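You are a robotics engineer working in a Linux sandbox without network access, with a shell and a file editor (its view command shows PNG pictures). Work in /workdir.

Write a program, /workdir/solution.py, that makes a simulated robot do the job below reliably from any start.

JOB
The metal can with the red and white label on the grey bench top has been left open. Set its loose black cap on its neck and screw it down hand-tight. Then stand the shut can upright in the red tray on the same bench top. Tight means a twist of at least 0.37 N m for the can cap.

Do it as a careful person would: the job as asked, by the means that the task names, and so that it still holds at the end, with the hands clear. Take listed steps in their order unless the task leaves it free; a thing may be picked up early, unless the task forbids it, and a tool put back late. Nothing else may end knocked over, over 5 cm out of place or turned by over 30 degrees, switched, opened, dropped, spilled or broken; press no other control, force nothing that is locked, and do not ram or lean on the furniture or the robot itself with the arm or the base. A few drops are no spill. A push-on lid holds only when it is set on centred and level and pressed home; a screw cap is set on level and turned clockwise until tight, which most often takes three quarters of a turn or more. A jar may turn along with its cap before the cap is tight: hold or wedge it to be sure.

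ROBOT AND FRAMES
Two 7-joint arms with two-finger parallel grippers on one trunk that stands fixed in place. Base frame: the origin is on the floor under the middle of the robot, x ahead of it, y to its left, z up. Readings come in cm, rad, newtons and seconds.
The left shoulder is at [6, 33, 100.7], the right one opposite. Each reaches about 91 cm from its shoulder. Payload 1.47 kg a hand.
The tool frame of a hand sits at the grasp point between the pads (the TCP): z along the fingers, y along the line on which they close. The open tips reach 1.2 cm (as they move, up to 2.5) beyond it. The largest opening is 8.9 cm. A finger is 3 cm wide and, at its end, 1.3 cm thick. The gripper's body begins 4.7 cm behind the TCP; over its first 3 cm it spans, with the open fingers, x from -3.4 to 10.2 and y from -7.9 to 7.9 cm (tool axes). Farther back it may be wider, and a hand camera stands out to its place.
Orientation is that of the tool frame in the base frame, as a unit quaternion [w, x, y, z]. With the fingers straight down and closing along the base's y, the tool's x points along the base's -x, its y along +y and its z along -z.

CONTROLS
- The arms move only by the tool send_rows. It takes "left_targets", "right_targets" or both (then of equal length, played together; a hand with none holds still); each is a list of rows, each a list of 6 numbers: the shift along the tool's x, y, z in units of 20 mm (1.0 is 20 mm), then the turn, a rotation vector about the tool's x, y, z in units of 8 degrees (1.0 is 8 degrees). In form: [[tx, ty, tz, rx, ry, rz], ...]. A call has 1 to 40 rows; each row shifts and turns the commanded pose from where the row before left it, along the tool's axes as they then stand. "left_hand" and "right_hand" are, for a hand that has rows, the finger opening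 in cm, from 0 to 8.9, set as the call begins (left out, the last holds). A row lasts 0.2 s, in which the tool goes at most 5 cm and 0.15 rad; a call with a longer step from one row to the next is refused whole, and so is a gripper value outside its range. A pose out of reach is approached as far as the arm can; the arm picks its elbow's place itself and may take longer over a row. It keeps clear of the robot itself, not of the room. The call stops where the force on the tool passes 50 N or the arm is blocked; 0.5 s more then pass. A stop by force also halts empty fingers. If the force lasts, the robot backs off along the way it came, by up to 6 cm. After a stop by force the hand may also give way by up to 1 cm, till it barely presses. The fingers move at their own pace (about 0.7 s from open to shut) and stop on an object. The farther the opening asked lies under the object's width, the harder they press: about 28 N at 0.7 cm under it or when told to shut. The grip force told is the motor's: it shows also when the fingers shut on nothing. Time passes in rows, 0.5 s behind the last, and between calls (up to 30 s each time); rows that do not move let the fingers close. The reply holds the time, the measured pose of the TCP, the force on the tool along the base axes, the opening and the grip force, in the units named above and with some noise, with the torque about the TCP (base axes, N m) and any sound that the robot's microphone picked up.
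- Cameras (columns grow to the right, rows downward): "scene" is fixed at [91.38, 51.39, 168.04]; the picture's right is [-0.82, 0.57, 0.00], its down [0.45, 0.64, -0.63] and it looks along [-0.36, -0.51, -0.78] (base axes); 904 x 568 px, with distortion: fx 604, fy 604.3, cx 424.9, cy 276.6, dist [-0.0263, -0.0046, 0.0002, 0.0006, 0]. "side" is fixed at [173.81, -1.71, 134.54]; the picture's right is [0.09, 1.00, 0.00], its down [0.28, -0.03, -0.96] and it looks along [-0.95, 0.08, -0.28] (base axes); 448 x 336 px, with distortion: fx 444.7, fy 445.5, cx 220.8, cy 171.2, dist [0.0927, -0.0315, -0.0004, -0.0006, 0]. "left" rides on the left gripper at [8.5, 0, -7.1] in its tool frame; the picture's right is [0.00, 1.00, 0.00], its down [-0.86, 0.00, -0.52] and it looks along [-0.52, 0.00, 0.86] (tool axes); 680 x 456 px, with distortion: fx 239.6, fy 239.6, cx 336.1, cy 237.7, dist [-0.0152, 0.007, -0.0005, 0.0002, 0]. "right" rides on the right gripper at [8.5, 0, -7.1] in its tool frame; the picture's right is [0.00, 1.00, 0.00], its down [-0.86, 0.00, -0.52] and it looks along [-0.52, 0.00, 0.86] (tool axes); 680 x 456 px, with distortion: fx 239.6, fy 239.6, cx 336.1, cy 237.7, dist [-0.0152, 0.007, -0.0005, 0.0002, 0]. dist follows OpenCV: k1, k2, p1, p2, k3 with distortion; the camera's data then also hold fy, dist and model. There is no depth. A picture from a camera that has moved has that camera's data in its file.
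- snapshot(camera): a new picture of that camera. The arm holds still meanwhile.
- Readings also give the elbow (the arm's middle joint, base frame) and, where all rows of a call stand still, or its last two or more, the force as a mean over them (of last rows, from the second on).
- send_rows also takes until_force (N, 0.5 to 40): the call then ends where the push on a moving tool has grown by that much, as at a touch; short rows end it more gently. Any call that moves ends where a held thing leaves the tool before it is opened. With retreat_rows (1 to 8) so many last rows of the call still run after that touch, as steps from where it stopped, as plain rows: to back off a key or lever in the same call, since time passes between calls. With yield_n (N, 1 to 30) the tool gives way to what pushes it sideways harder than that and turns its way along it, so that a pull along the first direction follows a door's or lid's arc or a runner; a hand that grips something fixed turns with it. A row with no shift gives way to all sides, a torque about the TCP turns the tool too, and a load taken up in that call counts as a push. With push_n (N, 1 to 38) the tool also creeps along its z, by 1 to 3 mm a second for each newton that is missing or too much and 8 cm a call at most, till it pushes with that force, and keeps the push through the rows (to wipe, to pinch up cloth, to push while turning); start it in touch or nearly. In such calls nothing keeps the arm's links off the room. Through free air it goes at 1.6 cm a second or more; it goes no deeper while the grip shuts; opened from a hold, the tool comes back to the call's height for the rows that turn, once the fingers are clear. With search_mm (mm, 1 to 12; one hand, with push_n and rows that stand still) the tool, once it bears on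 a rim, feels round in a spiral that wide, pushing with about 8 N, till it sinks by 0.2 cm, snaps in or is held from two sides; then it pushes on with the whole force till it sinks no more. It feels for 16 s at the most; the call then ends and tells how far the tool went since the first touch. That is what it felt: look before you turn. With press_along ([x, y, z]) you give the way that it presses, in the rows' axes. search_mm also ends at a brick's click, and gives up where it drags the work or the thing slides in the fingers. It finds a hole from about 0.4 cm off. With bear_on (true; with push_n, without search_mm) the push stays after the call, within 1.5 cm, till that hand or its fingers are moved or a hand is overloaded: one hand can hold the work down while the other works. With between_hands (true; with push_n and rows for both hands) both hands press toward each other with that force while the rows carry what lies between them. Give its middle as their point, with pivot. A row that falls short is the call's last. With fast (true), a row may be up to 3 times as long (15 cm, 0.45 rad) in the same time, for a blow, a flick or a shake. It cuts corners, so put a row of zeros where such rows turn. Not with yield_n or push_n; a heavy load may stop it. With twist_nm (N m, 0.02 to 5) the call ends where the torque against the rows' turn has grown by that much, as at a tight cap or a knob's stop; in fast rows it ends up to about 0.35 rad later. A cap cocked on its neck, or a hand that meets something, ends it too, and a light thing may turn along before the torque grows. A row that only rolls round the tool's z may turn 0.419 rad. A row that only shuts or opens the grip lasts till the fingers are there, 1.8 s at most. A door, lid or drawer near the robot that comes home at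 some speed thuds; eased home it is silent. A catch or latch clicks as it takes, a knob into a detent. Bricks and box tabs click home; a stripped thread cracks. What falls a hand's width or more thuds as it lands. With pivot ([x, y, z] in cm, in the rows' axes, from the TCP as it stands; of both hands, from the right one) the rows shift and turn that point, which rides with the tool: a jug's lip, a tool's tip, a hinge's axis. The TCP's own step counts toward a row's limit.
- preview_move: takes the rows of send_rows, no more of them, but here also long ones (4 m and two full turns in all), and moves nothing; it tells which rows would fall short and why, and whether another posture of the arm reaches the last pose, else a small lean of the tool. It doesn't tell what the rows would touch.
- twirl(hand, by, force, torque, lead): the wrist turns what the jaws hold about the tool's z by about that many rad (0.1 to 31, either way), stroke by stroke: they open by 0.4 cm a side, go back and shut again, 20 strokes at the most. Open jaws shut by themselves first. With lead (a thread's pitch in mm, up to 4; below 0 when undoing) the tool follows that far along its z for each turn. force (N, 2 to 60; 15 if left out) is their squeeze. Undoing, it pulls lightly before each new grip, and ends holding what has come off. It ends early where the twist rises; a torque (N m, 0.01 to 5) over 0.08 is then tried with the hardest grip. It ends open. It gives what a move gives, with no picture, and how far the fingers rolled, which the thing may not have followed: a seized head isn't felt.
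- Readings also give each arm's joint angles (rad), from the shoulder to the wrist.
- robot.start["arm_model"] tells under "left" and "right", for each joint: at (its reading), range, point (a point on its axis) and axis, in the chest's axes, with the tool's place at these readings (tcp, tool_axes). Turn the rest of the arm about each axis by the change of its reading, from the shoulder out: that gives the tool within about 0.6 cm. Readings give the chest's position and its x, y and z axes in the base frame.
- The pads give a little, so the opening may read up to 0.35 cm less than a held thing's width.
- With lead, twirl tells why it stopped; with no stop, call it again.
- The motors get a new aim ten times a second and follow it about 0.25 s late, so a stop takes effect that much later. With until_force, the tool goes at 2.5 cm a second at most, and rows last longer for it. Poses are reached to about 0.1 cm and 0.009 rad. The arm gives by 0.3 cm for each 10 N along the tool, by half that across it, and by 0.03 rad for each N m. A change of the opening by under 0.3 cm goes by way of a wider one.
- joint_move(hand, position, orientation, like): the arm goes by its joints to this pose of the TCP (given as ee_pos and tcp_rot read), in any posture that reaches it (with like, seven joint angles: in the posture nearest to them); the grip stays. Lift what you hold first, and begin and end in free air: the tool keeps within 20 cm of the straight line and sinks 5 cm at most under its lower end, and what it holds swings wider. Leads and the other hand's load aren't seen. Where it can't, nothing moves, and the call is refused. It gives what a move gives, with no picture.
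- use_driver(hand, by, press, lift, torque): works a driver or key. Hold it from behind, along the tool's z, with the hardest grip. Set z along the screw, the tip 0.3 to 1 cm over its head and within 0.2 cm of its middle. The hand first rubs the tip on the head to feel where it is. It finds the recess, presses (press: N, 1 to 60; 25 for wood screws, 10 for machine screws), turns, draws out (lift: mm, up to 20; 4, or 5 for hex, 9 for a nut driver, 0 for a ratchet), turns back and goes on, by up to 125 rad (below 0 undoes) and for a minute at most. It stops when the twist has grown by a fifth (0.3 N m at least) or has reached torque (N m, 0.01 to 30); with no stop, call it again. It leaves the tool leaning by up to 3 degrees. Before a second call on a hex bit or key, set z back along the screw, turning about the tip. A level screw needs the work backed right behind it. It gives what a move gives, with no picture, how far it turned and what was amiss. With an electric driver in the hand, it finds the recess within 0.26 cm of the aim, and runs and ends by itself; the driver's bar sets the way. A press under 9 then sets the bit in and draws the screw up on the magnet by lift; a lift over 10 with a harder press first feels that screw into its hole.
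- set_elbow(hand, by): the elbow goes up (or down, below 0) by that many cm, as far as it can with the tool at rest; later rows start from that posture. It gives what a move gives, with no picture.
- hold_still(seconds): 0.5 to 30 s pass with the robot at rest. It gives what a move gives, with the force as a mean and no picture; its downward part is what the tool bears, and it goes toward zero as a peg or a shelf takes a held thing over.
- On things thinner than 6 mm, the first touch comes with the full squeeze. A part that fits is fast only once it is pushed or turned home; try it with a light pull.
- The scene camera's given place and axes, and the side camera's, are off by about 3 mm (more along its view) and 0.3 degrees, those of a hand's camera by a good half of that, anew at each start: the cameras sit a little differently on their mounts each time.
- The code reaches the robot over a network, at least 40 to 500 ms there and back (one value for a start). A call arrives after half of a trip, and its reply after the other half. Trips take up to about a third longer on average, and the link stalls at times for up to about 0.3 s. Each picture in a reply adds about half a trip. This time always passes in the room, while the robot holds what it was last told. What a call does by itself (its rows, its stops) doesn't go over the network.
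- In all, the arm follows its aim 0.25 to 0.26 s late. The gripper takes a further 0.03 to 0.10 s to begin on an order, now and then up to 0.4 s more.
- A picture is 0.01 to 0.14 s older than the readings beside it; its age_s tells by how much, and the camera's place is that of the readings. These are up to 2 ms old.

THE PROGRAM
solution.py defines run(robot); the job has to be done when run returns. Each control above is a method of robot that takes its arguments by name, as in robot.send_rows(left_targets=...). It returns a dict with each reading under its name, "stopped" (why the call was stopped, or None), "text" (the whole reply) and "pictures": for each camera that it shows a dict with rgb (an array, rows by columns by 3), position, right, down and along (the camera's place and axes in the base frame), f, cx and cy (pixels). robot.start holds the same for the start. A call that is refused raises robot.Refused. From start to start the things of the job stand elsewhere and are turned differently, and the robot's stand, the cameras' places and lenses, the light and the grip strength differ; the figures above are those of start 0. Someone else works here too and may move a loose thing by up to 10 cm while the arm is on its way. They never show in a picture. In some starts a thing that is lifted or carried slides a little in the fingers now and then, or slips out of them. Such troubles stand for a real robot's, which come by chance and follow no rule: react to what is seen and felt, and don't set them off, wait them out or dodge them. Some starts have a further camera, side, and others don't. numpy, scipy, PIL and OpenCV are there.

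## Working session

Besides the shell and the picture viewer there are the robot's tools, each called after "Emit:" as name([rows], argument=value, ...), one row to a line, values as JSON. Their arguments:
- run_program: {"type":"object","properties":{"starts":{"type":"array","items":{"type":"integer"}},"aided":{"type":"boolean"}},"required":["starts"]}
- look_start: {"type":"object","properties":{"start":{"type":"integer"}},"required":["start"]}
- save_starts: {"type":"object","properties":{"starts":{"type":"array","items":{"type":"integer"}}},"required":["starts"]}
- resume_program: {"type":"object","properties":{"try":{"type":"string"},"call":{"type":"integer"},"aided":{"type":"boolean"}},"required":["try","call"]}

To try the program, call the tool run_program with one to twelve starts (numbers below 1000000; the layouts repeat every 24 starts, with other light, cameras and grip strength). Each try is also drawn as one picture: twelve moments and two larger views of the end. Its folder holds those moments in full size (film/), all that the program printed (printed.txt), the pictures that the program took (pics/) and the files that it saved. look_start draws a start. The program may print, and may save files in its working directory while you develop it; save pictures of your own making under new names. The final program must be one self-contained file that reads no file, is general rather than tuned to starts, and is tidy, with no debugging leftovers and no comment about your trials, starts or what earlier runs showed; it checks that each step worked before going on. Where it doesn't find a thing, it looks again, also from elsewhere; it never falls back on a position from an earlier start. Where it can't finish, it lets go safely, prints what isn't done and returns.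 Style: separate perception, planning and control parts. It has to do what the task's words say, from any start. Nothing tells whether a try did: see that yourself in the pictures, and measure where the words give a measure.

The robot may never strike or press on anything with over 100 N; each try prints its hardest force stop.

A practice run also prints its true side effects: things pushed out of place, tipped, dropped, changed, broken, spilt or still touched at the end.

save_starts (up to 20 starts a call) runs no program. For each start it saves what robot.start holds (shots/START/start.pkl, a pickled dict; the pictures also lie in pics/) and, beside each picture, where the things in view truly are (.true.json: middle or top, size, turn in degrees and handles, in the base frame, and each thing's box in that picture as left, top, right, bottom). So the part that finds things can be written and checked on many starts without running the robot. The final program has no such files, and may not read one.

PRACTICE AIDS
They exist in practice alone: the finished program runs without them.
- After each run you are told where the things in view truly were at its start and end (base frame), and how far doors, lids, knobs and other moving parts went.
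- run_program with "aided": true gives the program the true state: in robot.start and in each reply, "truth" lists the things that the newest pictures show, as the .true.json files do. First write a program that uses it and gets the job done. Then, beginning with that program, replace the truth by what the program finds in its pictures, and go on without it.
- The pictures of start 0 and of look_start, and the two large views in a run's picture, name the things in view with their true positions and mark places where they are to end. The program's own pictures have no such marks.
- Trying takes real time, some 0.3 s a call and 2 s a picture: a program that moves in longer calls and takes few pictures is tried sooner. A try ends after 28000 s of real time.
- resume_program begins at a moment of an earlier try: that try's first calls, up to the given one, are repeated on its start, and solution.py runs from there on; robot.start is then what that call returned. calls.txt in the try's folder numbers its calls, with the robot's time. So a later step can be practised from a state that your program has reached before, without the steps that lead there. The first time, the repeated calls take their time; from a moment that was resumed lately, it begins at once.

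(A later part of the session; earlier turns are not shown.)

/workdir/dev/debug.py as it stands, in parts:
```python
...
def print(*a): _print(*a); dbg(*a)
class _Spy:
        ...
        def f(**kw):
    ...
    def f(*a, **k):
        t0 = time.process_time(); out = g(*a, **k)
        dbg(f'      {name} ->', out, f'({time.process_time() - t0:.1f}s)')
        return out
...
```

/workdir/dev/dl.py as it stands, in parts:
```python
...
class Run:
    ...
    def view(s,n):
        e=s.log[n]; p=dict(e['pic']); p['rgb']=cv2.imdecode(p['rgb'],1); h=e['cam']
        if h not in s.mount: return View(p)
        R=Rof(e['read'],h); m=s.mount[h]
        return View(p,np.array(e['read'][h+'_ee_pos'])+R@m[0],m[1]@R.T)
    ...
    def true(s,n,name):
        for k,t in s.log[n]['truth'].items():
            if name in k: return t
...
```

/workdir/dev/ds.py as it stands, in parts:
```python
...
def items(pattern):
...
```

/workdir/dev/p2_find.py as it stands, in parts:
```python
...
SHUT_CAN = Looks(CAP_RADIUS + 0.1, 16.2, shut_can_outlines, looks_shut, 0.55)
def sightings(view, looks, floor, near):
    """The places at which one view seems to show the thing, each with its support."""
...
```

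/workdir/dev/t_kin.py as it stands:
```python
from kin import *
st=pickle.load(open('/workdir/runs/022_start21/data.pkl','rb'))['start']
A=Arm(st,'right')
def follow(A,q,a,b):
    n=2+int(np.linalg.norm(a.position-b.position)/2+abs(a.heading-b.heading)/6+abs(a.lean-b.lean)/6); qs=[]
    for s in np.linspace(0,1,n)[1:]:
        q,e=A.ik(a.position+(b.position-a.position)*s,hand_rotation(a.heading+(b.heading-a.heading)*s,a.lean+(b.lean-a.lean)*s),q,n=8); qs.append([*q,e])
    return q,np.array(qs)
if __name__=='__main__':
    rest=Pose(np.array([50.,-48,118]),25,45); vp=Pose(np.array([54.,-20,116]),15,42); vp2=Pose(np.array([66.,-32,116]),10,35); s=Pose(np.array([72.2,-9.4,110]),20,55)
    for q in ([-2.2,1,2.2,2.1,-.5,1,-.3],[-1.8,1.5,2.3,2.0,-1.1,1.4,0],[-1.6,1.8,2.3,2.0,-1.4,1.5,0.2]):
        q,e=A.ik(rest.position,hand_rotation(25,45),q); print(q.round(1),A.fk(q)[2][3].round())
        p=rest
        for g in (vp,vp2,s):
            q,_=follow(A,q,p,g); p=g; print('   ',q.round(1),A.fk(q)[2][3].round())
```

```bash
cd /workdir/dev; cat p3_plan.py
```

```text
# ------------------------------------------------------------------------------------- planning

def hand_rotation(heading, lean):
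    """Fingers down (lean 0) to level (lean 90) toward heading, the camera on the outer side."""
    return Rotation.from_euler("ZYZ", [heading, 180 - lean, 180], degrees=True).as_matrix()


@dataclass
class Pose:
    position: np.ndarray
    heading: float
    lean: float = 0.0

    def shifted(self, back=0.0, up=0.0):
        fingers = hand_rotation(self.heading, self.lean)[:, 2]
        return replace(self, position=self.position - back * fingers + up * UP)

    def at_height(self, height):
        return self.shifted(up=height - self.position[2])


class Reach:
    """How far one arm can stretch, from the lengths of its links."""

    def __init__(self, start, side):
        model = start["arm_model"][side]
        points, tcp = np.array(model["point"]), np.array(model["tcp"])
        fingers = np.array(model["tool_axes"])[2]
        self.shoulder = points[0] @ np.array(start["chest axes"]) + start["chest position"]
        self.length = np.linalg.norm(points[3] - points[1]) + np.linalg.norm(points[5] - points[3])
        self.hand_length = (tcp - points[5]) @ fingers
        self.wrist_offset = np.linalg.norm(np.cross(tcp - points[5], fingers))

    def heading_to(self, place):
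        return heading_of(place - self.shoulder)

    def spare(self, position, fingers=-UP):
        """The stretch that is left with the TCP there and the fingers in that direction."""
        back = self.shoulder - position + self.hand_length * fingers
        across = np.linalg.norm(np.cross(back, fingers)) - self.wrist_offset
        return self.length - np.hypot(back @ fingers, across)


@dataclass
class Block:
    """An obstacle that rises from the bench; its plan is a rectangle, grown by a radius."""
    centre: np.ndarray
    height: float
    radius: float = 0.0
    half: tuple = (0.0, 0.0)
    heading: float = 0.0

    def distance(self, points):
        offset = points - self.centre
        plan = np.abs(offset @ np.array([unit(self.heading), unit(self.heading + 90)]).T) - self.half
        beside = np.linalg.norm(np.maximum(plan, 0), axis=-1) + np.minimum(plan.max(-1), 0)
        return np.maximum(beside - self.radius, offset[..., 2] - self.height)


def can_blocks(can):
    return [Block(can, 13.0, CAN_RADIUS), Block(can, 14.5, 3.1), Block(can, SHUT_HEIGHT, COLLAR_RADIUS)]


def cap_blocks(cap):
    return [] if cap is None else [Block(cap, CAP_HEIGHT, CAP_RADIUS)]


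def tray_blocks(tray):
    return [Block(tray.centre, TRAY_HEIGHT, half=TRAY_HALF, heading=tray.heading)]


def wall_blocks(tray):
    return [Block(tray.centre + (TRAY_HALF[turn % 2] - 0.5) * unit(tray.heading + 90 * turn), TRAY_HEIGHT,
                  half=(0.5, TRAY_HALF[1 - turn % 2]), heading=tray.heading + 90 * turn) for turn in range(4)]


def holding_hand_blocks(can, heading):
    return [Block(can - back * unit(heading), height, half=half, heading=heading)
            for back, height, half in ((0.0, 9.0, (1.6, 5.6)), (5.5, 10.0, (3.0, 7.9)),
                                       (17.0, 18.0, (12.5, 5.3)))]


def hand_points(opening):
    """Points that fill the gripper, in the tool frame."""
    inner, knuckle = opening / 2, min(7.9, opening / 2 + 4.1)
    boxes = [((-1.6, 1.6), (inner, inner + 1.3), (-3.0, 1.5)),   # finger
             ((-1.6, 1.6), (inner, knuckle), (-8.0, -3.0)),      # its linkage
             ((-3.7, 3.7), (0.0, 5.3), (-15.0, -4.7)),           # body
             ((-6.0, -3.7), (0.0, 2.2), (-12.5, -7.9)),          # box on the body
             ((3.7, 10.2), (0.0, 2.3), (-12.0, -4.7)),           # camera
             ((-4.5, 4.5), (0.0, 5.0), (-28.0, -15.0))]          # wrist
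    half = np.vstack([np.stack(np.meshgrid(*[np.linspace(a, b, int((b - a) / 2.5) + 2) for a, b in box]),
                               -1).reshape(-1, 3) for box in boxes])
    return np.vstack([half, half * [1, -1, 1]])


HAND_POINTS = {opening: hand_points(opening) for opening in (OPEN, HALF_OPEN)}


def gap(points, blocks):
    return min((float(block.distance(points).min()) for block in blocks), default=np.inf)


def hand_gap(positions, rotation, opening, blocks):
    return gap(np.array(positions)[:, None] + HAND_POINTS[opening] @ rotation.T, blocks)


@dataclass
class Grasp:
    side: str
    heading: float
    lean: float
    height: float        # of the TCP over the thing's foot
    short: float = 0.0   # by how much the TCP stays short of the thing's axis
    room: float = 0.0    # between the hand and what stands nearby

    @property
    def rotation(self):
        return hand_rotation(self.heading, self.lean)

    def pose(self, foot, back=0.0, up=0.0):
        position = foot + self.height * UP - self.short * unit(self.heading)
        return Pose(position, self.heading, self.lean).shifted(back, up)

    def position(self, foot, back=0.0, up=0.0):
        return self.pose(foot, back, up).position


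def pinch(side, heading, lean, lowest):
    """A grasp from above in which the fingers' lowest corners come down to that height."""
    sine, cosine = np.sin(np.radians(lean)), np.cos(np.radians(lean))
    return Grasp(side, heading, lean, lowest + TIP_REACH * cosine + PAD_HALF_WIDTH * sine, 0.9 * sine)


def best_of(scored, least_room):
    """The grasp with the highest score among those that leave that much room, or None."""
    roomy = [(grasp.room + score, grasp) for score, grasp in scored if grasp.room > least_room]
    return max(roomy, key=lambda pair: pair[0])[1] if roomy else None


class Planner:
    """Chooses grasps, places and ways."""

    LEAST_ROOM, AMPLE_ROOM, LEAST_SPARE = 1.2, 3.5, 1.0
    HOLD_HEIGHT, HOLD_LEAN, CAN_APPROACH = 7.0, 83.0, 10.0
    CARRY_HEIGHT, CARRY_LEANS = 10.2, (55, 60, 65, 70, 75, 80)
    TRAY_LIFT, BESIDE_TRAY = TRAY_HEIGHT + 2.5, 22.0
    CAP_CARRY_HEIGHT, CAP_HOVER_HEIGHT = 22.3, 20.8   # of the TCP over the bench

    def __init__(self, start):
        self.reach = {side: Reach(start, side) for side in ("left", "right")}

    def carry_grasp(self, scene, goal):
        """A grasp of the can's body with which a hand can take it to goal, or None."""
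        into_tray, lift = in_tray(scene.tray, goal), self.carry_height(scene, goal)
        blocks, scored = tray_blocks(scene.tray) + cap_blocks(scene.cap), []
        for side, reach in self.reach.items():
            farther = max(scene.can, goal, key=lambda place: apart(place, reach.shoulder))
            for lean in self.CARRY_LEANS[:2] if into_tray else self.CARRY_LEANS:
                for turn in range(-50, 51, 10):
                    grasp = Grasp(side, reach.heading_to(farther) + turn, lean, self.CARRY_HEIGHT, 0.6)
                    spare = min(reach.spare(grasp.position(place, up=up), grasp.rotation[:, 2])
                                for place in (scene.can, goal) for up in (0, lift))
                    if spare < self.LEAST_SPARE:
                        continue
                    way = [grasp.position(place, share * self.CAN_APPROACH) for share in (0.0, 0.5, 1.0)
                           for place in ([scene.can] if into_tray else [scene.can, goal])]
                    if not into_tray:
                        way += [grasp.position(place, up=lift) for place in np.linspace(scene.can, goal, 6)]
                    grasp.room = min(hand_gap(way, grasp.rotation, OPEN, blocks), self.LEAST_ROOM + 1)
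                    across = abs(farther[1] - reach.shoulder[1])
                    scored.append((0.2 * min(spare, 6) - 0.02 * (abs(turn) + across) - 0.03 * lean, grasp))
        return best_of(scored, 0.4)

    def hold_grasp(self, scene, can, cap):
        """The left hand's grasp of the can's body from the side, or None."""
        blocks = tray_blocks(scene.tray) + cap_blocks(cap)
        reach, scored = self.reach["left"], []
        for heading in range(-45, 1, 5):
            grasp = Grasp("left", heading, self.HOLD_LEAN, self.HOLD_HEIGHT)
            way = [grasp.position(can, share * self.CAN_APPROACH) for share in (0.0, 0.5, 1.0)]
            wrist = grasp.position(can, reach.hand_length)
            if reach.spare(way[0], grasp.rotation[:, 2]) > self.LEAST_SPARE and wrist[0] < scene.edge - 8:
                grasp.room = min(hand_gap(way, grasp.rotation, OPEN, blocks), self.AMPLE_ROOM)
                scored.append((-0.02 * abs(heading + 25), grasp))
        return best_of(scored, self.LEAST_ROOM)

    def raised(self, side, pose, height):
        """The pose lifted to that height, and drawn toward the shoulder as far as the reach asks."""
        reach, pose = self.reach[side], pose.at_height(height)
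        fingers = hand_rotation(pose.heading, pose.lean)[:, 2]
        while reach.spare(pose.position, fingers) < self.LEAST_SPARE:
            pose = replace(pose, position=pose.position - 0.25 * unit(reach.heading_to(pose.position)))
        return pose

    def overhead(self, place):
        """The nearest to straight above a place that the upright right hand gets, higher than the can."""
        return self.raised("right", Pose(place, 0.0), place[2] + self.CAP_CARRY_HEIGHT).position

    def upright_cap_grasp(self, cap, blocks):
        """The right hand's grasp of the cap from straight above, or None."""
        reach, scored = self.reach["right"], []
        if reach.spare(cap + 6 * UP) < self.LEAST_SPARE:
            return None
        for turn in range(-135, 136, 15):
            grasp = pinch("right", reach.heading_to(cap) + turn, 0, 0.1)
            way = np.linspace(grasp.position(cap), self.overhead(cap), 3)
            grasp.room = min(hand_gap(way, grasp.rotation, HALF_OPEN, blocks), self.AMPLE_ROOM)
            scored.append((-0.003 * abs(turn), grasp))
        return best_of(scored, self.LEAST_ROOM)

    def shifting_cap_grasp(self, scene, goal):
        """A grasp, leaning if need be, with which a hand can take the cap to goal, or None."""
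        blocks, scored = tray_blocks(scene.tray) + can_blocks(scene.can), []
        for side, reach in self.reach.items():
            for lean in (0, 15, 25, 35, 45):
                for turn in range(-135, 136, 15) if lean == 0 else range(-60, 61, 15):
                    grasp = pinch(side, reach.heading_to(scene.cap) + turn, lean, 0.15)
                    way = [*np.linspace(grasp.position(scene.cap), grasp.position(goal), 4),
                           grasp.position(scene.cap, 6), grasp.position(goal, 6)]
                    if min(reach.spare(p + 2 * UP, grasp.rotation[:, 2]) for p in way) > self.LEAST_SPARE:
                        grasp.room = min(hand_gap(way, grasp.rotation, HALF_OPEN, blocks), self.AMPLE_ROOM)
                        scored.append((-0.003 * abs(turn) - 0.03 * lean, grasp))
        return best_of(scored, 0.7 * self.LEAST_ROOM)

    def work_room(self, scene, can, cap):
        """The least room that the hands have if the can is shut at this place; None if it can't be."""
        if self.reach["right"].spare(can + self.CAP_HOVER_HEIGHT * UP) < self.LEAST_SPARE:
            return None
        if cap is not None and apart(can, cap) < 10:
            return None
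        hold = self.hold_grasp(scene, can, cap)
        if hold is None or cap is None:
            return hold and hold.room
        blocks = tray_blocks(scene.tray) + can_blocks(can) + holding_hand_blocks(can, hold.heading)
        pick = self.upright_cap_grasp(cap, blocks)
        return pick and min(pick.room, hold.room)

    def work_place(self, scene, cap):
        """The best place for shutting the can with the cap lying there, or None."""
        best, best_score = None, -np.inf
        for depth in np.arange(CAN_RADIUS + 1, CAN_RADIUS + 8):
            for y in np.arange(-30.0, 10.0):
                place = np.array([scene.edge + depth, y, scene.bench])
                spare = self.reach["right"].spare(place + self.CAP_HOVER_HEIGHT * UP)
                score = 0.6 * min(depth, 8.0) + 0.5 * min(spare, 2.0) - 0.04 * apart(place, scene.can)
                if (score + self.AMPLE_ROOM < best_score or spare < self.LEAST_SPARE + 0.4
                        or gap(place, tray_blocks(scene.tray)) < CAN_RADIUS + 3):
                    continue
                room = self.work_room(scene, place, cap)
                if room and room > self.LEAST_ROOM + 0.5 and score + room > best_score:
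                    best, best_score = place, score + room
        return best

    def parking_places(self, scene, work_place):
        """Places for the cap beside the work place, the nearest to the cap first."""
        places = [np.array([scene.edge + depth, work_place[1] - aside, scene.bench])
                  for depth in (6.0, 8.0, 10.0) for aside in (16.0, 19.0, 22.0)]
        places = [place for place in places if self.reach["right"].spare(place + 6 * UP) > 2.0
                  and self.work_room(scene, work_place, place)]
        return sorted(places, key=lambda place: apart(place, scene.cap) - 1.5 * place[0])

    def free_place_for_can(self, scene):
        """A place near the can that leaves room round the cap, or None."""
        places = [scene.can + distance * unit(heading)
                  for distance in (4, 8, 12) for heading in range(0, 360, 20)]
        places = [place for place in places
                  if scene.edge + CAN_RADIUS + 2 < place[0] < max(scene.can[0], scene.edge + 20)
                  and gap(place, tray_blocks(scene.tray)) > CAN_RADIUS + 2]
        return max(places, key=lambda place: min(apart(place, scene.cap), 18.0)
                   - 0.1 * apart(place, scene.can), default=None)

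    def carry_height(self, scene, goal):
        """How high the can has to be lifted to go straight to goal."""
        way = np.linspace(scene.can, goal, 30)

        def crosses(blocks):
            return gap(way, blocks) < min(CAN_RADIUS + 1.0, gap(scene.can, blocks) - 0.3)

        if crosses(tray_blocks(scene.tray)):
            return self.TRAY_LIFT
        return CLEARANCE + CAP_HEIGHT * crosses(cap_blocks(scene.cap))

    def next_place_for_shut_can(self, scene):
        """The tray if the can stands beside it, else a place beside it, or None."""
        tray = scene.tray
        if apart(scene.can, tray.centre) < self.BESIDE_TRAY and self.carry_grasp(scene, tray.centre):
            return tray.centre
        places = [tray.centre + distance * unit(heading)
                  for distance in np.arange(14.0, self.BESIDE_TRAY - 1) for heading in range(100, 300, 10)]
        places = [place for place in places if place[0] > scene.edge + CAN_RADIUS + 2
                  and gap(place, tray_blocks(tray)) > CAN_RADIUS + 3]
        places.sort(key=lambda place: apart(place, tray.centre) + 0.2 * apart(place, scene.can)
                    - 0.5 * min(place[0] - scene.edge, 15) + self.carry_height(scene, place))
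        return next((place for place in places if self.carry_grasp(scene, place)
                     and self.carry_grasp(replace(scene, can=place), tray.centre)), None)

    def tray_grasp(self, scene, home):
        """A grasp of a wall with which a hand can draw the tray home, and where it leads; or None."""
        tray, scored = scene.tray, []
        blocks, turn = wall_blocks(tray) + can_blocks(scene.can), tray_turn(tray, home)
        for wall, (side, reach) in product(wall_blocks(tray), self.reach.items()):
            for share, lean in product((-1, 0, 1), (0, 15, 30)):
                spot = wall.centre + share * (wall.half[1] - 4.5) * unit(wall.heading + 90)
                goal = home.centre + Rotation.from_euler("z", turn, degrees=True).apply(spot - tray.centre)
                askew = (wall.heading - reach.heading_to(spot)) % 180 - 90
                grasp = Grasp(side, reach.heading_to(spot) + askew, lean, TRAY_HEIGHT - 0.3)
                way = [grasp.position(spot, back) for back in (0, 4, 8, 12)]
                spare = min(reach.spare(place + up * UP, grasp.rotation[:, 2])
                            for place in (way[0], grasp.position(goal)) for up in (0, 8))
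                if spare > self.LEAST_SPARE + 1:
                    grasp.room = min(hand_gap(way, grasp.rotation, HALF_OPEN, blocks), 2.0)
                    score = grasp.room + 0.1 * min(spare, 10) - 0.02 * (abs(askew) + lean + spot[0])
                    scored.append((score, grasp, spot, replace(grasp, heading=grasp.heading + turn).pose(goal)))
        best = max((entry for entry in scored if entry[1].room > 0.8), key=lambda entry: entry[0], default=None)
        return best and best[1:]


def tray_turn(tray, home):
    """By how much the tray has to turn to stand as it did at home."""
    return (home.heading - tray.heading + 90) % 180 - 90


def in_tray(tray, can):
    return tray_blocks(tray)[0].distance(can * [1, 1, 0]) < -(CAN_RADIUS - 1.0)
```

```bash
cd /workdir/dev; cat p4_control.py
```

```text
# -------------------------------------------------------------------------------------- control

class Setback(Exception):
    """A step has not gone as planned."""


class Slip(Setback):
    """A held thing has slid far in the fingers, or out of them."""


def required(found, trouble):
    if found is None:
        raise Setback(trouble)
    return found


class Hand:
    """One arm with its gripper and its camera."""

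    STILL = [0.0] * 6
    ELBOW_OUT = [-1.7, 1.5, 2.4, 2.0, -1.2, 1.5, 0.0]   # joint angles
    MOST_SLIDE = 3.5   # by which a held thing may have sunk in the fingers

    def __init__(self, robot, readings, side, reach):
        self.robot, self.readings, self.side, self.reach = robot, readings, side, reach
        self.mount = camera_mount(robot.start["pictures"][side], self.position, self.rotation)
        self.taken_at = None   # the pose in which it took what it holds
        self.taken_width = 0.0  # the opening then
        self.highest = 0.0     # how high it has carried that

    def reading(self, name):
        return np.array(self.readings[f"{self.side}_{name}"])

    @property
    def position(self):
        return self.reading("ee_pos")

    @property
    def rotation(self):
        return Rotation.from_quat(np.roll(self.reading("tcp_rot"), -1)).as_matrix()

    @property
    def pose(self):
        _, across, fingers = self.rotation.T
        forward = self.reach.heading_to(self.position)
        heading = forward + (heading_of(across) + 270 - forward) % 360 - 180
        return Pose(self.position, heading, np.degrees(np.arctan2(fingers @ unit(heading), -fingers[2])))

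    @property
    def width(self):
        return float(self.reading("width"))

    def look(self):
        picture = self.robot.snapshot(camera=self.side)["pictures"][self.side]
        place, axes = self.mount
        return View(picture, self.position + self.rotation @ place, axes @ self.rotation.T)

    def call(self, control, **arguments):
        """Runs one of the robot's controls; returns why it stopped early, or None."""
        reply = getattr(self.robot, control)(**arguments)
        self.readings.update(reply)
        return reply["stopped"]

    def send(self, rows, opening=None, **options):
        if opening is not None:
            options[f"{self.side}_hand"] = opening
        for first in range(0, len(rows), 40):
            stopped = self.call("send_rows", **{f"{self.side}_targets": rows[first:first + 40]}, **options)
            if stopped:
                return stopped
        return None

    def rows(self, way, step):
        """The rows that lead straight from pose to pose, at most step cm each."""
        rows, frame = [], self.rotation
        for start, goal in zip((self.pose, *way), way):
            angles = [(pose.heading, pose.lean) for pose in (start, goal)]
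            count = 1 + int(max(np.linalg.norm(goal.position - start.position) / step,
                                np.linalg.norm(np.subtract(*angles)) / max(6.5, step)))
            shift = (goal.position - start.position) / count
            for heading, lean in np.linspace(*angles, count + 1)[1:]:
                turn = Rotation.from_matrix(frame.T @ hand_rotation(heading, lean))
                rows.append([*(shift @ frame / 2), *(turn.as_rotvec(degrees=True) / 8)])
                frame = hand_rotation(heading, lean)
        return np.array(rows).tolist()

    def swing_to(self, pose, like):
        """Goes to a pose by its joints, into the posture nearest to those joint angles."""
        quaternion = np.roll(Rotation.from_matrix(hand_rotation(pose.heading, pose.lean)).as_quat(), 1)
        self.call("joint_move", hand=self.side, position=pose.position.tolist(),
                  orientation=quaternion.tolist(), like=like)

    def rest(self, pose):
        """Takes up the posture with the elbow out at the side, which keeps the wrist well bent."""
        self.swing_to(pose, self.ELBOW_OUT)
        drop = self.reading("elbow")[2] - self.reach.shoulder[2] - 3.5
        if abs(drop) > 2:
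            self.call("set_elbow", hand=self.side, by=-drop)

    def can_follow(self, way):
        preview = self.robot.preview_move(**{f"{self.side}_targets": self.rows(way, step=25)})
        return "every row is in reach" in preview["text"]

    def line_up(self, start, *way):
        """Goes to start, in free air, in a posture from which the arm can follow the whole way."""
        if start.lean < 70:
            self.move(start)
            if self.can_follow(way):
                return
        outward = np.radians(self.reach.heading_to(start.position)) * (1 if self.side == "right" else -1)
        for swivel in (0.0, -0.9, 0.9):   # with the elbow up, as level fingers need it
            with suppress(self.robot.Refused):
                self.swing_to(start, [outward + swivel, 0.5, -swivel, 1.5, 0.0, 0.5, 0.0])
                if self.can_follow(way):
                    return
        raise Setback(f"the {self.side} arm cannot follow the planned way")

    def move(self, *way, step=3.0, **options):
        """Goes straight from pose to pose; returns why it stopped early, or None."""
        return self.send(self.rows(way, step), **options)

    def go(self, *way, within=0.4, **options):
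        """Goes along the poses and makes sure that it is at the last, still holding what it held."""
        goal = way[-1]
        if self.taken_at:
            self.highest = max(self.highest, *(pose.position[2] for pose in way))
        for poses in [way] + 4 * [[goal]]:
            stopped = self.move(*poses, **options)
            self.check_hold()
            miss = np.linalg.norm(goal.position - self.position)
            if stopped or miss < within or miss > 3:
                break
        if miss > within + 0.3:
            raise Setback(f"the {self.side} hand did not get through: {stopped or 'out of reach'}")

    def has_slipped(self):
        return self.taken_at is not None and self.width < self.taken_width - 0.6

    def check_hold(self):
        if self.has_slipped():
            raise Slip(f"what the {self.side} hand held has slipped")

    def touch_down(self, depth):
        """Sinks gently by at most that depth; tells if it met something."""
        return self.move(self.pose.shifted(up=-depth), step=0.3, until_force=3) is not None

    def take(self, widths, thing):
        """Shuts the fingers and makes sure that they hold something of about that width."""
        self.send([self.STILL] * 4, opening=0.0)
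        if not widths[0] < self.width < widths[1]:
            raise Setback(f"the {self.side} hand missed the {thing}")
        self.taken_at, self.taken_width, self.highest = self.pose, self.width, self.position[2]

    def let_go(self):
        self.taken_at = None
        self.send([self.STILL] * 3, opening=OPEN if self.width > HALF_OPEN - 1 else HALF_OPEN)

    def put_down(self, pose, slack):
        """Lowers what it holds and lets go if it comes to stand within slack of the hand's pose."""
        self.move(pose.shifted(up=-slack), step=0.5, until_force=3)
        self.check_hold()
        if not -slack + 0.1 < self.position[2] - pose.position[2] < self.MOST_SLIDE:
            raise Setback("it did not come to stand where it should")
        self.let_go()

    def put_back(self):
        """Sets down what it still holds and lets go: where it took it, or close by if it hangs low."""
        if self.taken_at and self.width > 1.0 and self.highest > self.taken_at.position[2]:
            goal, distance = self.taken_at, apart(self.position, self.taken_at.position)
            if self.has_slipped() and distance > 3:
                aside = (self.position - goal.position) * [1, 1, 0] * (1 - 3 / distance)
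                goal = replace(goal, position=goal.position + aside)
            self.move(self.pose.at_height(self.highest), step=1.0)
            self.move(goal.at_height(self.highest), step=2.0)
            self.move(goal.shifted(up=-0.5), step=0.5, until_force=3)
        if self.taken_at or self.width < HALF_OPEN - 1:
            self.let_go()


class Job:
    """The steps of the job, and the choice of the next one."""

    MOST_ROUNDS, MOST_REPEATS = 20, 3
    FREE_AIR = 30.0   # over the bench: from this height on, an arm may swing by its joints
    VIEWPOINTS = [{"right": Pose(np.array([54.0, -20.0, 116.0]), 15, 42),
                   "left": Pose(np.array([54.0, 24.0, 116.0]), -10, 42)},
                  {"right": Pose(np.array([66.0, -32.0, 116.0]), 10, 35),
                   "left": Pose(np.array([66.0, 12.0, 116.0]), -10, 35)},
                  {"right": Pose(np.array([72.0, -8.0, 116.0]), 15, 40),
                   "left": Pose(np.array([66.0, 36.0, 116.0]), 0, 35)}]
    RESTS = {"right": Pose(np.array([50.0, -48.0, 118.0]), 25, 45),
             "left": Pose(np.array([50.0, 48.0, 118.0]), -25, 45)}
    CAP_WIDTHS, BODY_WIDTHS = (3.8, 4.5), (7.2, 8.3)
    SEAT_HEADING, SEATED_HEIGHT = 75.0, 15.9   # the hand's heading; the height of the cap's foot

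    def __init__(self, robot):
        self.robot = robot
        self.planner = Planner(robot.start)
        readings = dict(robot.start)
        self.hands = {side: Hand(robot, readings, side, self.planner.reach[side])
                      for side in ("right", "left")}
        self.left, self.right = self.hands["left"], self.hands["right"]
        self.bench = self.edge = None
        self.tight = False
        self.tray_home = None   # where the tray stood before a slipping can may have pushed it
        self.undone = "the cap is not screwed tight and the can is not in the tray"

    def run(self):
        setbacks = []
        self.clear_hands()
        for _ in range(self.MOST_ROUNDS):
            try:
                if not self.next_step(self.survey()):
                    print("Done: the can is shut tight and stands in the tray.")
                    return
                setbacks.clear()
            except (Setback, self.robot.Refused) as setback:
                print(f"Setback: {setback}")
                if not isinstance(setback, Slip):
                    setbacks.append(str(setback))
            self.clear_hands()
            if setbacks and setbacks.count(setbacks[-1]) == self.MOST_REPEATS:
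                break
        print(f"Not done: {self.undone}.")

    def next_step(self, scene):
        """Takes the step that the scene calls for; tells if there was one."""
        home = self.tray_home or scene.tray
        if scene.cap is not None or not self.tight:
            self.undone = "the cap is not screwed tight and the can is not in the tray"
            if self.planner.work_room(scene, scene.can, scene.cap):
                self.shut_can(scene)
            else:
                self.make_room(scene)
        elif not in_tray(scene.tray, scene.can):
            self.undone = "the can is shut tight, but it does not stand in the tray"
            self.move_can(scene, required(self.planner.next_place_for_shut_can(scene),
                                          "there is no way into the tray"))
        elif apart(scene.tray.centre, home.centre) > 3 or abs(tray_turn(scene.tray, home)) > 18:
            self.undone = "the shut can stands in the tray, but the tray is not back in its place"
            self.move_tray(scene, home)
        else:
            return False
        return True

    def clear_hands(self):
        """Both hands let go, draw back along their fingers and go to rest, each on its own side."""
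        for side, hand in self.hands.items():
            try:
                hand.put_back()
                if self.bench is not None and hand.position[2] < self.bench + self.FREE_AIR - 1:
                    hand.move(hand.pose.shifted(back=8), step=1.5)
                    hand.move(hand.pose.shifted(up=max(self.bench + 25 - hand.position[2], 0)))
                    hand.move(self.RESTS[side], opening=OPEN)
                hand.rest(self.RESTS[side])
            except self.robot.Refused as refusal:
                print(f"The {side} hand could not go to rest: {refusal}")

    def line_up(self, side, *way):
        """Brings a hand over the first pose of its way, the other one at rest unless it is holding."""
        hand, other = (self.left, self.right) if side == "left" else (self.right, self.left)
        if not other.taken_at:
            other.go(self.RESTS[other.side])
        hand.line_up(self.planner.raised(side, way[0], self.bench + self.FREE_AIR), *way)
        return hand

    # ---- looking

    def survey(self):
        """Finds all things, from further viewpoints if the first don't show them."""
        views = []
        for viewpoints in self.VIEWPOINTS:
            for side, hand in self.hands.items():
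                hand.go(viewpoints[side])
            views += [hand.look() for hand in self.hands.values()]
            if self.bench is None:
                self.bench = find_bench_height(views)
                if self.bench is None:
                    continue
                first_views = [View(picture) for picture in self.robot.start["pictures"].values()]
                self.edge = find_front_edge(views + first_views, self.bench)
            scene = read_scene(views, self.bench, self.edge)
            if scene is not None:
                return scene
        raise Setback("could not find the can, its cap or the tray")

    @staticmethod
    def confirm(view, looks, place, thing):
        """Where the view shows a thing, provided that it is still about at that place."""
        found = find_thing([view], looks, place[2], near=place)
        if found is None or apart(found, place) > 1.2:
            raise Setback(f"the {thing} is no longer where it was")
        return found

    # ---- moving things

    def make_room(self, scene):
        """Moves the can or the cap so that both hands can work on the can."""
        planner = self.planner
        place = planner.work_place(scene, scene.cap)
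        if place is None and scene.cap is not None:
            place = required(planner.work_place(scene, None), "there is no room to work in")
            for parking in planner.parking_places(scene, place):
                grasp = planner.shifting_cap_grasp(scene, parking)
                if grasp is not None:
                    self.move_cap(scene, grasp, parking)
                    return
            place = planner.free_place_for_can(scene)
        self.move_can(scene, required(place, "there is no room to work in"))

    def take_can(self, grasp, scene, *onward):
        """Takes hold of the can's body from the side and leaves it standing; returns its place."""
        back, can = self.planner.CAN_APPROACH, scene.can
        lookouts = [(back + 4, 0.3 * grasp.lean - 13), (back, 0)]
        hand = self.line_up(grasp.side, *(grasp.pose(can, *at) for at in lookouts), grasp.pose(can), *onward)
        for at in lookouts:
            hand.go(grasp.pose(can, *at), opening=OPEN)
            view = hand.look()
            can = required(refine_can_from_side(view, can, shut=scene.cap is None),
                           "the can is no longer where it was")
        if tray_has_moved(view, scene.tray):
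            raise Setback("the tray is no longer where it was")
        hand.go(grasp.pose(can, back=7), within=0.15)
        hand.go(grasp.pose(can), within=0.2, step=1.0, until_force=4)
        hand.take(self.BODY_WIDTHS, "can")
        return can

    def move_can(self, scene, goal):
        grasp = required(self.planner.carry_grasp(scene, goal), "the can cannot be grasped")
        hand, lift = self.hands[grasp.side], self.planner.carry_height(scene, goal)
        over_goal = grasp.pose(goal, up=lift)
        can = self.take_can(grasp, scene, grasp.pose(scene.can, up=lift), over_goal, grasp.pose(goal))
        try:
            for pose in (grasp.pose(can, up=lift), over_goal):
                hand.go(pose, within=0.7, step=2.5 if lift > TRAY_HEIGHT else 1.5)
            hand.put_down(grasp.pose(goal), slack=0.8)
        except Slip:
            self.tray_home = self.tray_home or scene.tray
            raise

    def move_tray(self, scene, home):
        """Draws the tray over the bench by one of its walls."""
        grasp, spot, goal = required(self.planner.tray_grasp(scene, home), "the tray cannot be grasped")
        hand = self.line_up(grasp.side, grasp.pose(spot, back=12), grasp.pose(spot), goal)
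        hand.go(grasp.pose(spot, back=12), grasp.pose(spot, back=4), opening=HALF_OPEN, step=2.0)
        hand.go(grasp.pose(spot), step=0.5, until_force=4)
        hand.take((-1.0, 1.5), "tray")
        hand.go(goal, step=0.5, until_force=10)
        hand.let_go()

    def take_cap(self, grasp, cap, above):
        """Picks the cap up, coming from the pose above; returns where it lay."""
        hand = self.hands[grasp.side]
        hand.go(above, opening=HALF_OPEN)
        cap = self.confirm(hand.look(), LOOSE_CAP, cap, "cap")
        hand.go(grasp.pose(cap, back=5), step=2.0)
        cap = self.confirm(hand.look(), LOOSE_CAP, cap, "cap")
        hand.go(grasp.pose(cap, back=0.3), within=0.15, step=0.5, until_force=3)
        if not hand.touch_down(1.5):
            raise Setback("the fingers did not reach the bench")
        hand.go(hand.pose.shifted(up=0.4), within=0.15)
        hand.take(self.CAP_WIDTHS, "cap")
        return cap

    def move_cap(self, scene, grasp, goal):
        above = grasp.pose(scene.cap, back=self.planner.CAP_CARRY_HEIGHT)
        hand = self.line_up(grasp.side, above, grasp.pose(scene.cap), grasp.pose(goal))
        cap = self.take_cap(grasp, scene.cap, above)
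        there = replace(hand.pose, position=hand.position + goal - cap)
        hand.go(hand.pose.shifted(up=CLEARANCE), step=0.5)
        hand.go(there.shifted(up=CLEARANCE), step=1.5)
        hand.put_down(there, slack=0.6)

    # ---- shutting the can

    def shut_can(self, scene):
        self.tight = False
        hold = self.planner.hold_grasp(scene, scene.can, scene.cap)
        can = self.take_can(hold, scene)
        if scene.cap is None:
            can = self.look_down_on(can, SHUT_CAN)
        else:
            blocks = tray_blocks(scene.tray) + can_blocks(can) + holding_hand_blocks(can, hold.heading)
            grasp = required(self.planner.upright_cap_grasp(scene.cap, blocks), "no room round the cap")
            above = Pose(self.planner.overhead(scene.cap), grasp.heading)
            can = self.look_down_on(can, OPEN_CAN, above, grasp.pose(scene.cap), above,
                                    grasp.pose(can, up=CAN_HEIGHT))
            cap = self.take_cap(grasp, scene.cap, above)
            overhang = cap - self.right.position
            overhang -= (overhang @ self.right.rotation[:, 1]) * self.right.rotation[:, 1]
            on_rim = Pose(can + CAN_HEIGHT * UP - overhang, grasp.heading)
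            self.right.go(above, on_rim.shifted(up=1.5), step=3.5)
            self.seat_cap(can, on_rim, overhang)
        self.screw_cap(can)
        self.tight = True

    def look_down_on(self, can, looks, *onward):
        """The can's place, as the upright right hand sees it with its camera straight above."""
        beside = can - self.right.mount[0][0] * unit(self.SEAT_HEADING)
        lookout = Pose(self.planner.overhead(beside), self.SEAT_HEADING)
        hand = self.line_up("right", lookout, *onward, Pose(can + CAN_HEIGHT * UP, self.SEAT_HEADING))
        hand.go(lookout, within=0.25, step=2.0)
        return self.confirm(hand.look(), looks, can, "can")

    def seat_cap(self, can, on_rim, overhang):
        """Lowers the held cap till it sits over the neck; overhang leads from the TCP to its foot."""
        hand = self.right
        for _ in range(2):
            hand.move(on_rim.shifted(up=-1.2), step=0.5, until_force=3)
            hand.send([hand.STILL] * 5, push_n=8, search_mm=5)
            hand.check_hold()
            expected = hand.position + overhang
            height = cap_foot_height(hand.look(), expected) or expected[2]
            if height - can[2] < self.SEATED_HEIGHT + 0.45:
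                hand.let_go()
                return
            hand.go(hand.pose.at_height(on_rim.position[2] + 1.5), step=0.5)
            if height - expected[2] > 0.5:
                break
            hand.go(on_rim.shifted(up=1.5), within=0.12, step=0.5)
        raise Setback("the cap did not go over the neck")

    def screw_cap(self, can):
        """Runs the seated cap down its thread, then tightens it while the twist is measured."""
        hand = self.right
        grip = can + (self.SEATED_HEIGHT - 0.1 + TIP_REACH) * UP
        hand.go(Pose(grip, self.SEAT_HEADING), within=0.15, step=0.5)
        if not any(hand.call("twirl", hand="right", by=2 * np.pi, force=20, torque=0.3, lead=4)
                   for _ in range(3)):
            raise Setback("the cap turns without getting tight")
        hand.go(Pose(grip - 0.25 * UP, self.SEAT_HEADING), within=0.15, opening=HALF_OPEN)
        hand.take(self.CAP_WIDTHS, "cap")
        twist = 0.0
        for _ in range(20):
            hand.send([[0, 0, 0, 0, 0, 3 / 8]] + [hand.STILL] * 3)
            twist = max(twist, hand.reading("torque")[2])
            if twist > AIMED_TORQUE:
                break
        hand.let_go()
        if twist < TIGHT_TORQUE + 0.1:
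            raise Setback(f"the twist rose to only {twist:.2f} N m")
        print(f"The cap is tightened to {twist:.2f} N m.")


def run(robot):
    Job(robot).run()
```

```bash
cd /workdir/dev; cat debug.py; cat brief.sh; cat dl.py; cat v8.py; cat t_survey.py; cat ds.py; ls /workdir/runs | tail -30
```

```text
# ---- development wrapper
import pickle, time, traceback
np.set_printoptions(precision=2, suppress=True, linewidth=200)
_LOG = []
_OUT = open('log.txt', 'w'); _print = print
def dbg(*a): _print(*a, file=_OUT, flush=True)
def print(*a): _print(*a); dbg(*a)
class _Spy:
    def __init__(s, robot):
        s.r = robot; s.start = robot.start; s.Refused = robot.Refused; s.known = {}; s.n = 0; s.last = dict(robot.start); s.said = {}
        s.note(robot.start)
    def note(s, rep):
        for t in rep.get('truth', []) or []:
            if 'can' in t['name'] or 'red parts' in t['name']:
                s.known[t['name']] = t
                key = (t['centre'], t.get('tilt'), t.get('yaw'))
                old = s.said.get(t['name'])
                if old is None or np.abs(np.subtract(old[0], key[0])).max() > 0.15 or abs((old[1] or 0) - (key[1] or 0)) > 1 or abs(((old[2] or 0) - (key[2] or 0) + 180) % 360 - 180) > 2:
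                    s.said[t['name']] = key; dbg('        TRUE', t['name'][-8:], *key)
    def __getattr__(s, name):
        def f(**kw):
            s.n += 1
            rep = getattr(s.r, name)(**kw)
            if name == 'snapshot':
                p = dict(rep['pictures'][kw['camera']]); p['rgb'] = cv2.imencode('.png', p['rgb'])[1]
                dbg(f'  #{s.n} snap', kw['camera']); s.note(rep)
                _LOG.append(dict(n=s.n, cam=kw['camera'], pic=p, truth=dict(s.known), read={k: v for k, v in s.last.items() if k.startswith(('left_', 'right_'))}))
                return rep
            if name == 'preview_move':
                s.n -= 1; dbg('      preview', rep['text'][:300].replace('\n', ' ')); return rep
            s.last = rep
            h = kw.get('hand') or ('left' if 'left_targets' in kw else 'right')
            opts = {k: v for k, v in kw.items() if not k.endswith('targets') and k not in ('hand', 'position', 'orientation', 'like')}
            extra = [l for l in rep['text'].split('\n') if 'sound' in l.lower() or 'heard' in l.lower() or name == 'twirl' and not l.startswith(('left_', 'right_', 'chest', 't:'))]
            dbg(f"  #{s.n} [{rep['t']:.0f}] {h[0]} {name[:5]} {len(kw.get(h + '_targets', []))} {opts or ''} p={np.array(rep[h + '_ee_pos'])} F={np.array(rep[h + '_wrist_force']).round(0)} Tz={rep[h + '_torque'][2]} w={rep[h + '_width']} q={np.array(rep[h + '_joint angles']).round(1)} ez={rep[h + '_elbow'][2]:.0f} {str(rep['stopped'] or '')[:90]} {extra or ''}")
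            s.note(rep)
            return rep
        return f
def _traced(name):
    g = globals()[name]
    def f(*a, **k):
        t0 = time.process_time(); out = g(*a, **k)
        dbg(f'      {name} ->', out, f'({time.process_time() - t0:.1f}s)')
        return out
    globals()[name] = f
for _n in ('read_scene', 'find_bench_height', 'cap_foot_height', 'refine_can_from_side', 'find_thing', 'find_tray', 'tray_has_moved'): _traced(_n)
def _step(name):
    g = getattr(Job, name)
    def f(*a, **k):
        dbg('==', name); return g(*a, **k)
    setattr(Job, name, f)
for _n in [n for n in ('survey', 'move_can', 'move_cap', 'move_tray', 'take_can', 'take_cap', 'seat_cap', 'screw_cap', 'clear_hands', 'right_can', 'turn_cap_over') if hasattr(Job, n)]: _step(_n)
_run = run
def run(robot):
    try:
        (globals().get('experiment') or _run)(_Spy(robot))
    finally:
        pickle.dump(dict(log=_LOG, start={k: v for k, v in robot.start.items() if k != 'truth'}), open('data.pkl', 'wb'))
#!/bin/sh
for d in /workdir/runs/$1*; do echo "--- $(basename $d)"; grep -h "^Setback\|^Done\|^Not done\|tightened\|^== move\|^== seat\|^== stand\|^== right\|^== turn\|search_mm\|Error\|Traceback" $d/log.txt | cut -c1-150 | sed 's/^  #[0-9]* \[[0-9]*\] r send_ 5//' | tr '\n' '|' ; echo; done
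import pickle,glob,cv2,numpy as np,json,sys
exec(open('/workdir/dev/p0_head.py').read()+open('/workdir/dev/p1_see.py').read()+open('/workdir/dev/p2_find.py').read()+open('/workdir/dev/p3_plan.py').read())
np.set_printoptions(precision=2,suppress=True,linewidth=150)
def Rof(read,h):
    return Rotation.from_quat(np.roll(read[h+'_tcp_rot'],-1)).as_matrix()
class Run:
    def __init__(s,name):
        D=pickle.load(open(glob.glob(f'/workdir/runs/{name}')[0]+'/data.pkl','rb')); s.start=D['start']; s.log={e['n']:e for e in D['log']}
        s.mount={h:camera_mount(s.start['pictures'][h],np.array(s.start[h+'_ee_pos']),Rof(s.start,h)) for h in ('left','right')}
    def view(s,n):
        e=s.log[n]; p=dict(e['pic']); p['rgb']=cv2.imdecode(p['rgb'],1); h=e['cam']
        if h not in s.mount: return View(p)
        R=Rof(e['read'],h); m=s.mount[h]
        return View(p,np.array(e['read'][h+'_ee_pos'])+R@m[0],m[1]@R.T)
    def tcp(s,n): e=s.log[n]; return np.array(e['read'][e['cam']+'_ee_pos'])
    def true(s,n,name):
        for k,t in s.log[n]['truth'].items():
            if name in k: return t
def draw(view,outlines,box=None,scale=3,reach=3):
    im=cv2.resize(view.rgb[...,::-1],None,fx=scale,fy=scale,interpolation=cv2.INTER_CUBIC)
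    for o in outlines:
        px=view.project(o.points); e,_,f=find_edge_points(view,o,reach)
        for a,b,ok in zip(px,e,f):
            cv2.circle(im,tuple(((a+.5)*scale).astype(int)),1,(0,255,0),-1)
            if ok: cv2.circle(im,tuple(((b+.5)*scale).astype(int)),1,(0,0,255),-1)
    if box is not None:
        c=view.project(box[0]); r=box[1]
        im=cv2.getRectSubPix(im,(2*r*scale,2*r*scale),tuple(map(float,(c+.5)*scale)))
    return im
from dl import *
r=Run('026_start1'); ims=[]
for n in (130,131,134,135,138,139):
    v=r.view(n); c=np.array(r.true(n,'cement')['centre'])-8.4*UP
    d=dark_discs(v,SHUT_CAN.disc_radius,80.08+SHUT_CAN.disc_height,None)
    print(n,[round(apart(x,c),1) for x in d])
    foot,support=fit_body([v],shut_can_outlines,c*[1,1,0]+80.08*UP,[1,1,.01],(4,3,2)); print('   ',foot-c,support,neck_brightness(v,foot))
    ims.append(draw(v,shut_can_outlines(foot,v),box=(c+9*UP,70),scale=3))
cv2.imwrite('../pics/z.png',np.vstack([np.hstack(ims[:3]),np.hstack(ims[3:])]))
from ds import *
import collections,time
from multiprocessing import Pool
VP=[((54,-20),(54,24)),((66,-32),(66,12)),((72,-8),(66,36))]
def work(name):
    I={i['n']:i for i in items(name)}; out=[]; cnt=collections.Counter()
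    for n,i in I.items():
        j=I.get(n+1)
        if not j or i['cam']!='right' or j['cam']!='left' or i['tcp'][2]<112 or j['tcp'][2]<112: continue
        k=[k for k,(a,b) in enumerate(VP) if apart(a,i['tcp'])<1 and apart(b,j['tcp'])<1]
        if not k: continue
        key=(k[0],j['state'],tuple(np.round(j['can']/3)),j['cap'] and tuple(np.round(np.array(j['cap']['centre'])/3))); cnt[key]+=1
        if cnt[key]>1: continue
        V=[i['run'].view(n),i['run'].view(n+1)]; c=j['can']; o=f"{name} {n} vp{k[0]} {j['state']:7} can {c.round()} "
        for nm,L,t in (('O',OPEN_CAN,c),('S',SHUT_CAN,c),('C',LOOSE_CAP,j['cap'] and np.array(j['cap']['centre']))):
            S=[list(sightings(v,L,80,None)) for v in V]; f=find_thing(V,L,80) if all(S) else None
            o+=f"| {nm} "+'/'.join(','.join(f"{s:.2f}"+('' if t is not None and apart(p,t)<1.5 else '!') for p,s in row) or '-' for row in S)+(f" e={apart(f,t):.2f} " if f is not None and t is not None else ' FOUND ' if f is not None else ' ')
        out.append(o)
    return out
if __name__=='__main__':
    names=[os.path.basename(d) for p in sys.argv[1:] for d in sorted(glob.glob('/workdir/runs/'+p))]
    with Pool(2) as p:
        for o in p.imap(work,names): print('\n'.join(o))
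"""data set of logged pictures with truth"""
from dl import *
import os,re
def items(pattern):
    out=[]
    for d in sorted(glob.glob('/workdir/runs/'+pattern)):
        name=os.path.basename(d)
        try: r=Run(name)
        except Exception as e: continue
        for n,e in r.log.items():
            can=r.true(n,'cement'); cap=r.true(n,'cap')
            if can is None or e['cam'] not in ('left','right'): continue
            c=np.array(can['centre']); state='open'
            if cap is not None and apart(cap['centre'],c)<2.5 and cap['centre'][2]-c[2]>7:
                state='shut' if cap['tilt']<5 and cap['centre'][2]-c[2]<8.15 else 'seated' if cap['tilt']<5 and cap['centre'][2]-c[2]<8.5 else 'perched'
            if can['tilt']>5: state='down'
            R=Rof(e['read'],e['cam']); lean=np.degrees(np.arccos(np.clip(-R[2,2],-1,1)))
            out.append(dict(run=r,name=name,n=n,can=c-8.4*UP,cap=cap,state=state,tcp=r.tcp(n),lean=lean,width=e['read'][e['cam']+'_width'],cam=e['cam'],tray=r.true(n,'red')))
    return out
022_start11
022_start12
022_start14
022_start15
022_start16
022_start17
022_start18
022_start19
022_start20
022_start21
022_start23
022_start3
023_start21
024_start19
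024_start21
025_start30
025_start32
025_start35
025_start36
025_start37
025_start39
025_start40
025_start41
025_start42
025_start44
025_start45
025_start46
026_start1
026_start22
026_start41
```

```bash
cd /workdir/dev; cat mkways.py; cat slips.py; ls
```

```text
from t_kin import *
W=[]
def check(tag,side,way): W.append((tag,side,[(p.position,p.heading,p.lean) for p in way]))
def can_way(g,can,*on):
    first=g.pose(can,14,.3*g.lean-13)
    return [P.raised(g.side,first,110),first,g.pose(can,10),g.pose(can),*on]
def carry(tag,sc,goal):
    g=P.carry_grasp(sc,goal); l=P.carry_height(sc,goal)
    check(tag,g.side,can_way(g,sc.can,g.pose(sc.can,up=l),g.pose(goal,up=l),g.pose(goal),g.pose(goal,8)))
for i,s,edge,tc,ty,can,cap in pickle.load(open('layouts.pkl','rb')):
    P=Planner(s)
    sc=Scene(80,max(edge,55),Tray(tc,ty),can,cap); w=P.work_place(sc,cap)
    if w is None:
        w=P.work_place(sc,None); pk=P.parking_places(sc,w)[0]; g=P.shifting_cap_grasp(sc,pk); ab=g.pose(cap,22.3)
        check(f'{i} park',g.side,[P.raised(g.side,ab,110),ab,g.pose(cap),g.pose(pk)]); sc.cap=cap=pk; w=P.work_place(sc,cap)
    carry(f'{i} towork',sc,w); sc.can=w
    hold=P.hold_grasp(sc,w,cap); check(f'{i} hold','left',can_way(hold,w))
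    g=P.upright_cap_grasp(cap,tray_blocks(sc.tray)+can_blocks(w)+holding_hand_blocks(w,hold.heading)); above=Pose(P.overhead(cap),g.heading)
    lo=Pose(P.overhead(w-8.5*unit(75)),75)
    check(f'{i} cap','right',[P.raised('right',lo,110),lo,above,g.pose(cap),above,g.pose(w,up=CAN_HEIGHT),Pose(w+18*UP,75),Pose(w+18*UP,15)]); sc.cap=None
    for k in range(2):
        b=P.next_place_for_shut_can(sc); carry(f'{i} tray{k}',sc,b)
        if in_tray(sc.tray,b): break
        sc.can=b
pickle.dump(W,open('ways.pkl','wb'))
import re,glob,sys,numpy as np
for d in sorted(glob.glob('/workdir/runs/'+sys.argv[1])):
    try: L=open(d+'/log.txt').read().split('\n')
    except: continue
    step='';out=[];held={}
    for i,l in enumerate(L):
        if l.startswith('== '): 
            if l[3:] in('move_can','take_cap','survey','screw_cap','move_cap'): step=l[3:]
            continue
        m=re.match(r"  #(\d+) \[(\d+)\] (\w) send_ (\d+) (\{.*?\})? ?p=\[(.*?)\].* w=([\d.]+) ",l)
        if not m: continue
        n,t,h,rows,opt,p,w=m.groups(); p=np.array(p.split(),float); w=float(w); opt=opt or ''
        if "hand': 0.0" in opt and step in('move_can','take_cap'): held[h]=(p,w,int(t),step); continue
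        if h in held:
            p0,w0,t0,s=held[h]
            if "_hand'" in opt:
                if s=='move_can':
                    dz=p[2]-p0[2]; 
                    if dz>0.75 or w<0: out.append(f'can slide {dz:.1f} (#{n})')
                del held[h]
            elif w<w0-0.6:
                out.append(f"{s} w {w0}->{w} at #{n} {int(t)-t0}s moved {np.round(p-p0,1)} of {rows} rows {re.findall('row [0-9]+',l)}"); del held[h]
    if out: print(d.split('/')[-1],*out,sep='\n     ')
base.py
brief.sh
build.sh
debug.py
dl.py
ds.py
exp1.py
exp10.py
exp11.py
exp12.py
exp13.py
exp14.py
exp15.py
exp2.py
exp3.py
exp4.py
exp5.py
exp6.py
exp7.py
exp8.py
exp9.py
fing.py
jumps.py
kin.py
layouts.pkl
load.py
mkways.py
p0_head.py
p1_see.py
p2_find.py
p2_find.v1
p2_find.v2
p3_plan.py
p3_plan.v1
p3_plan.v2
p4_control.py
p4_control.v2
p4_control.v3
prof.py
reach.py
sheet.py
slips.py
t1.py
t_cal.py
t_find.py
t_find2.py
t_k.py
t_kin.py
t_kin2.py
t_kin3.py
t_plan.py
t_survey.py
t_tm.py
t_tray.py
t_v.py
v1.py
v2.py
v3.py
v4.py
v5.py
v6.py
v7.py
v8.py
ways.pkl
```

```bash
cd /workdir/dev; python3 v8.py; python3 - <<'E'
from dl import *
r=Run('026_start1')
V={n:r.view(n) for n in (130,131,134,135,138,139)}
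c=np.array(r.true(130,'cement')['centre'])
print(c)
for n,v in V.items():
    print(n,v.position,[(f.round(1),round(s,2)) for f,s in sightings(v,SHUT_CAN,80.08,None)])
E
```

```text
130 [0.8, 20.0, 74.7, 35.2, 59.5, 75.1]
    [ 0.26  0.85 -0.32] [[0.93 0.41]] 0.17430069238357407
131 [0.1, 37.5, 34.7, 14.5, 25.2, 48.4]
    [ 0.24  0.07 -0.32] [[0.98 0.92]] 0.483596346246399
134 [50.9, 31.4, 44.4, 15.4, 71.6, 77.1]
    [ 0.28 -0.44 -0.32] [[0.   0.25]] 0.9176009734720061
135 [22.4, 11.8, 27.6, 37.3, 39.4, 53.6]
    [ 0.01  0.25 -0.32] [[0.27 0.55]] 0.3308293620000019
138 [0.6, 1.9, 33.7, 27.0, 20.6, 28.7]
    [-0.11  0.69 -0.32] [[1.   0.68]] 0.1835966530161283
139 [38.5, 43.0, 13.8, 28.5, 12.0, 30.1]
    [-0.11 -0.33 -0.32] [[0.75 0.86]] 0.43450448214238185
[64.5 25.9 88.8]
130 [ 55.49 -19.91 127.14] []
131 [ 55.43  23.75 126.97] []
134 [ 68.96 -31.53 126.96] []
135 [ 68.72  11.57 126.89] []
138 [ 73.61  -7.7  127.11] []
139 [ 68.89  35.92 126.61] []
```

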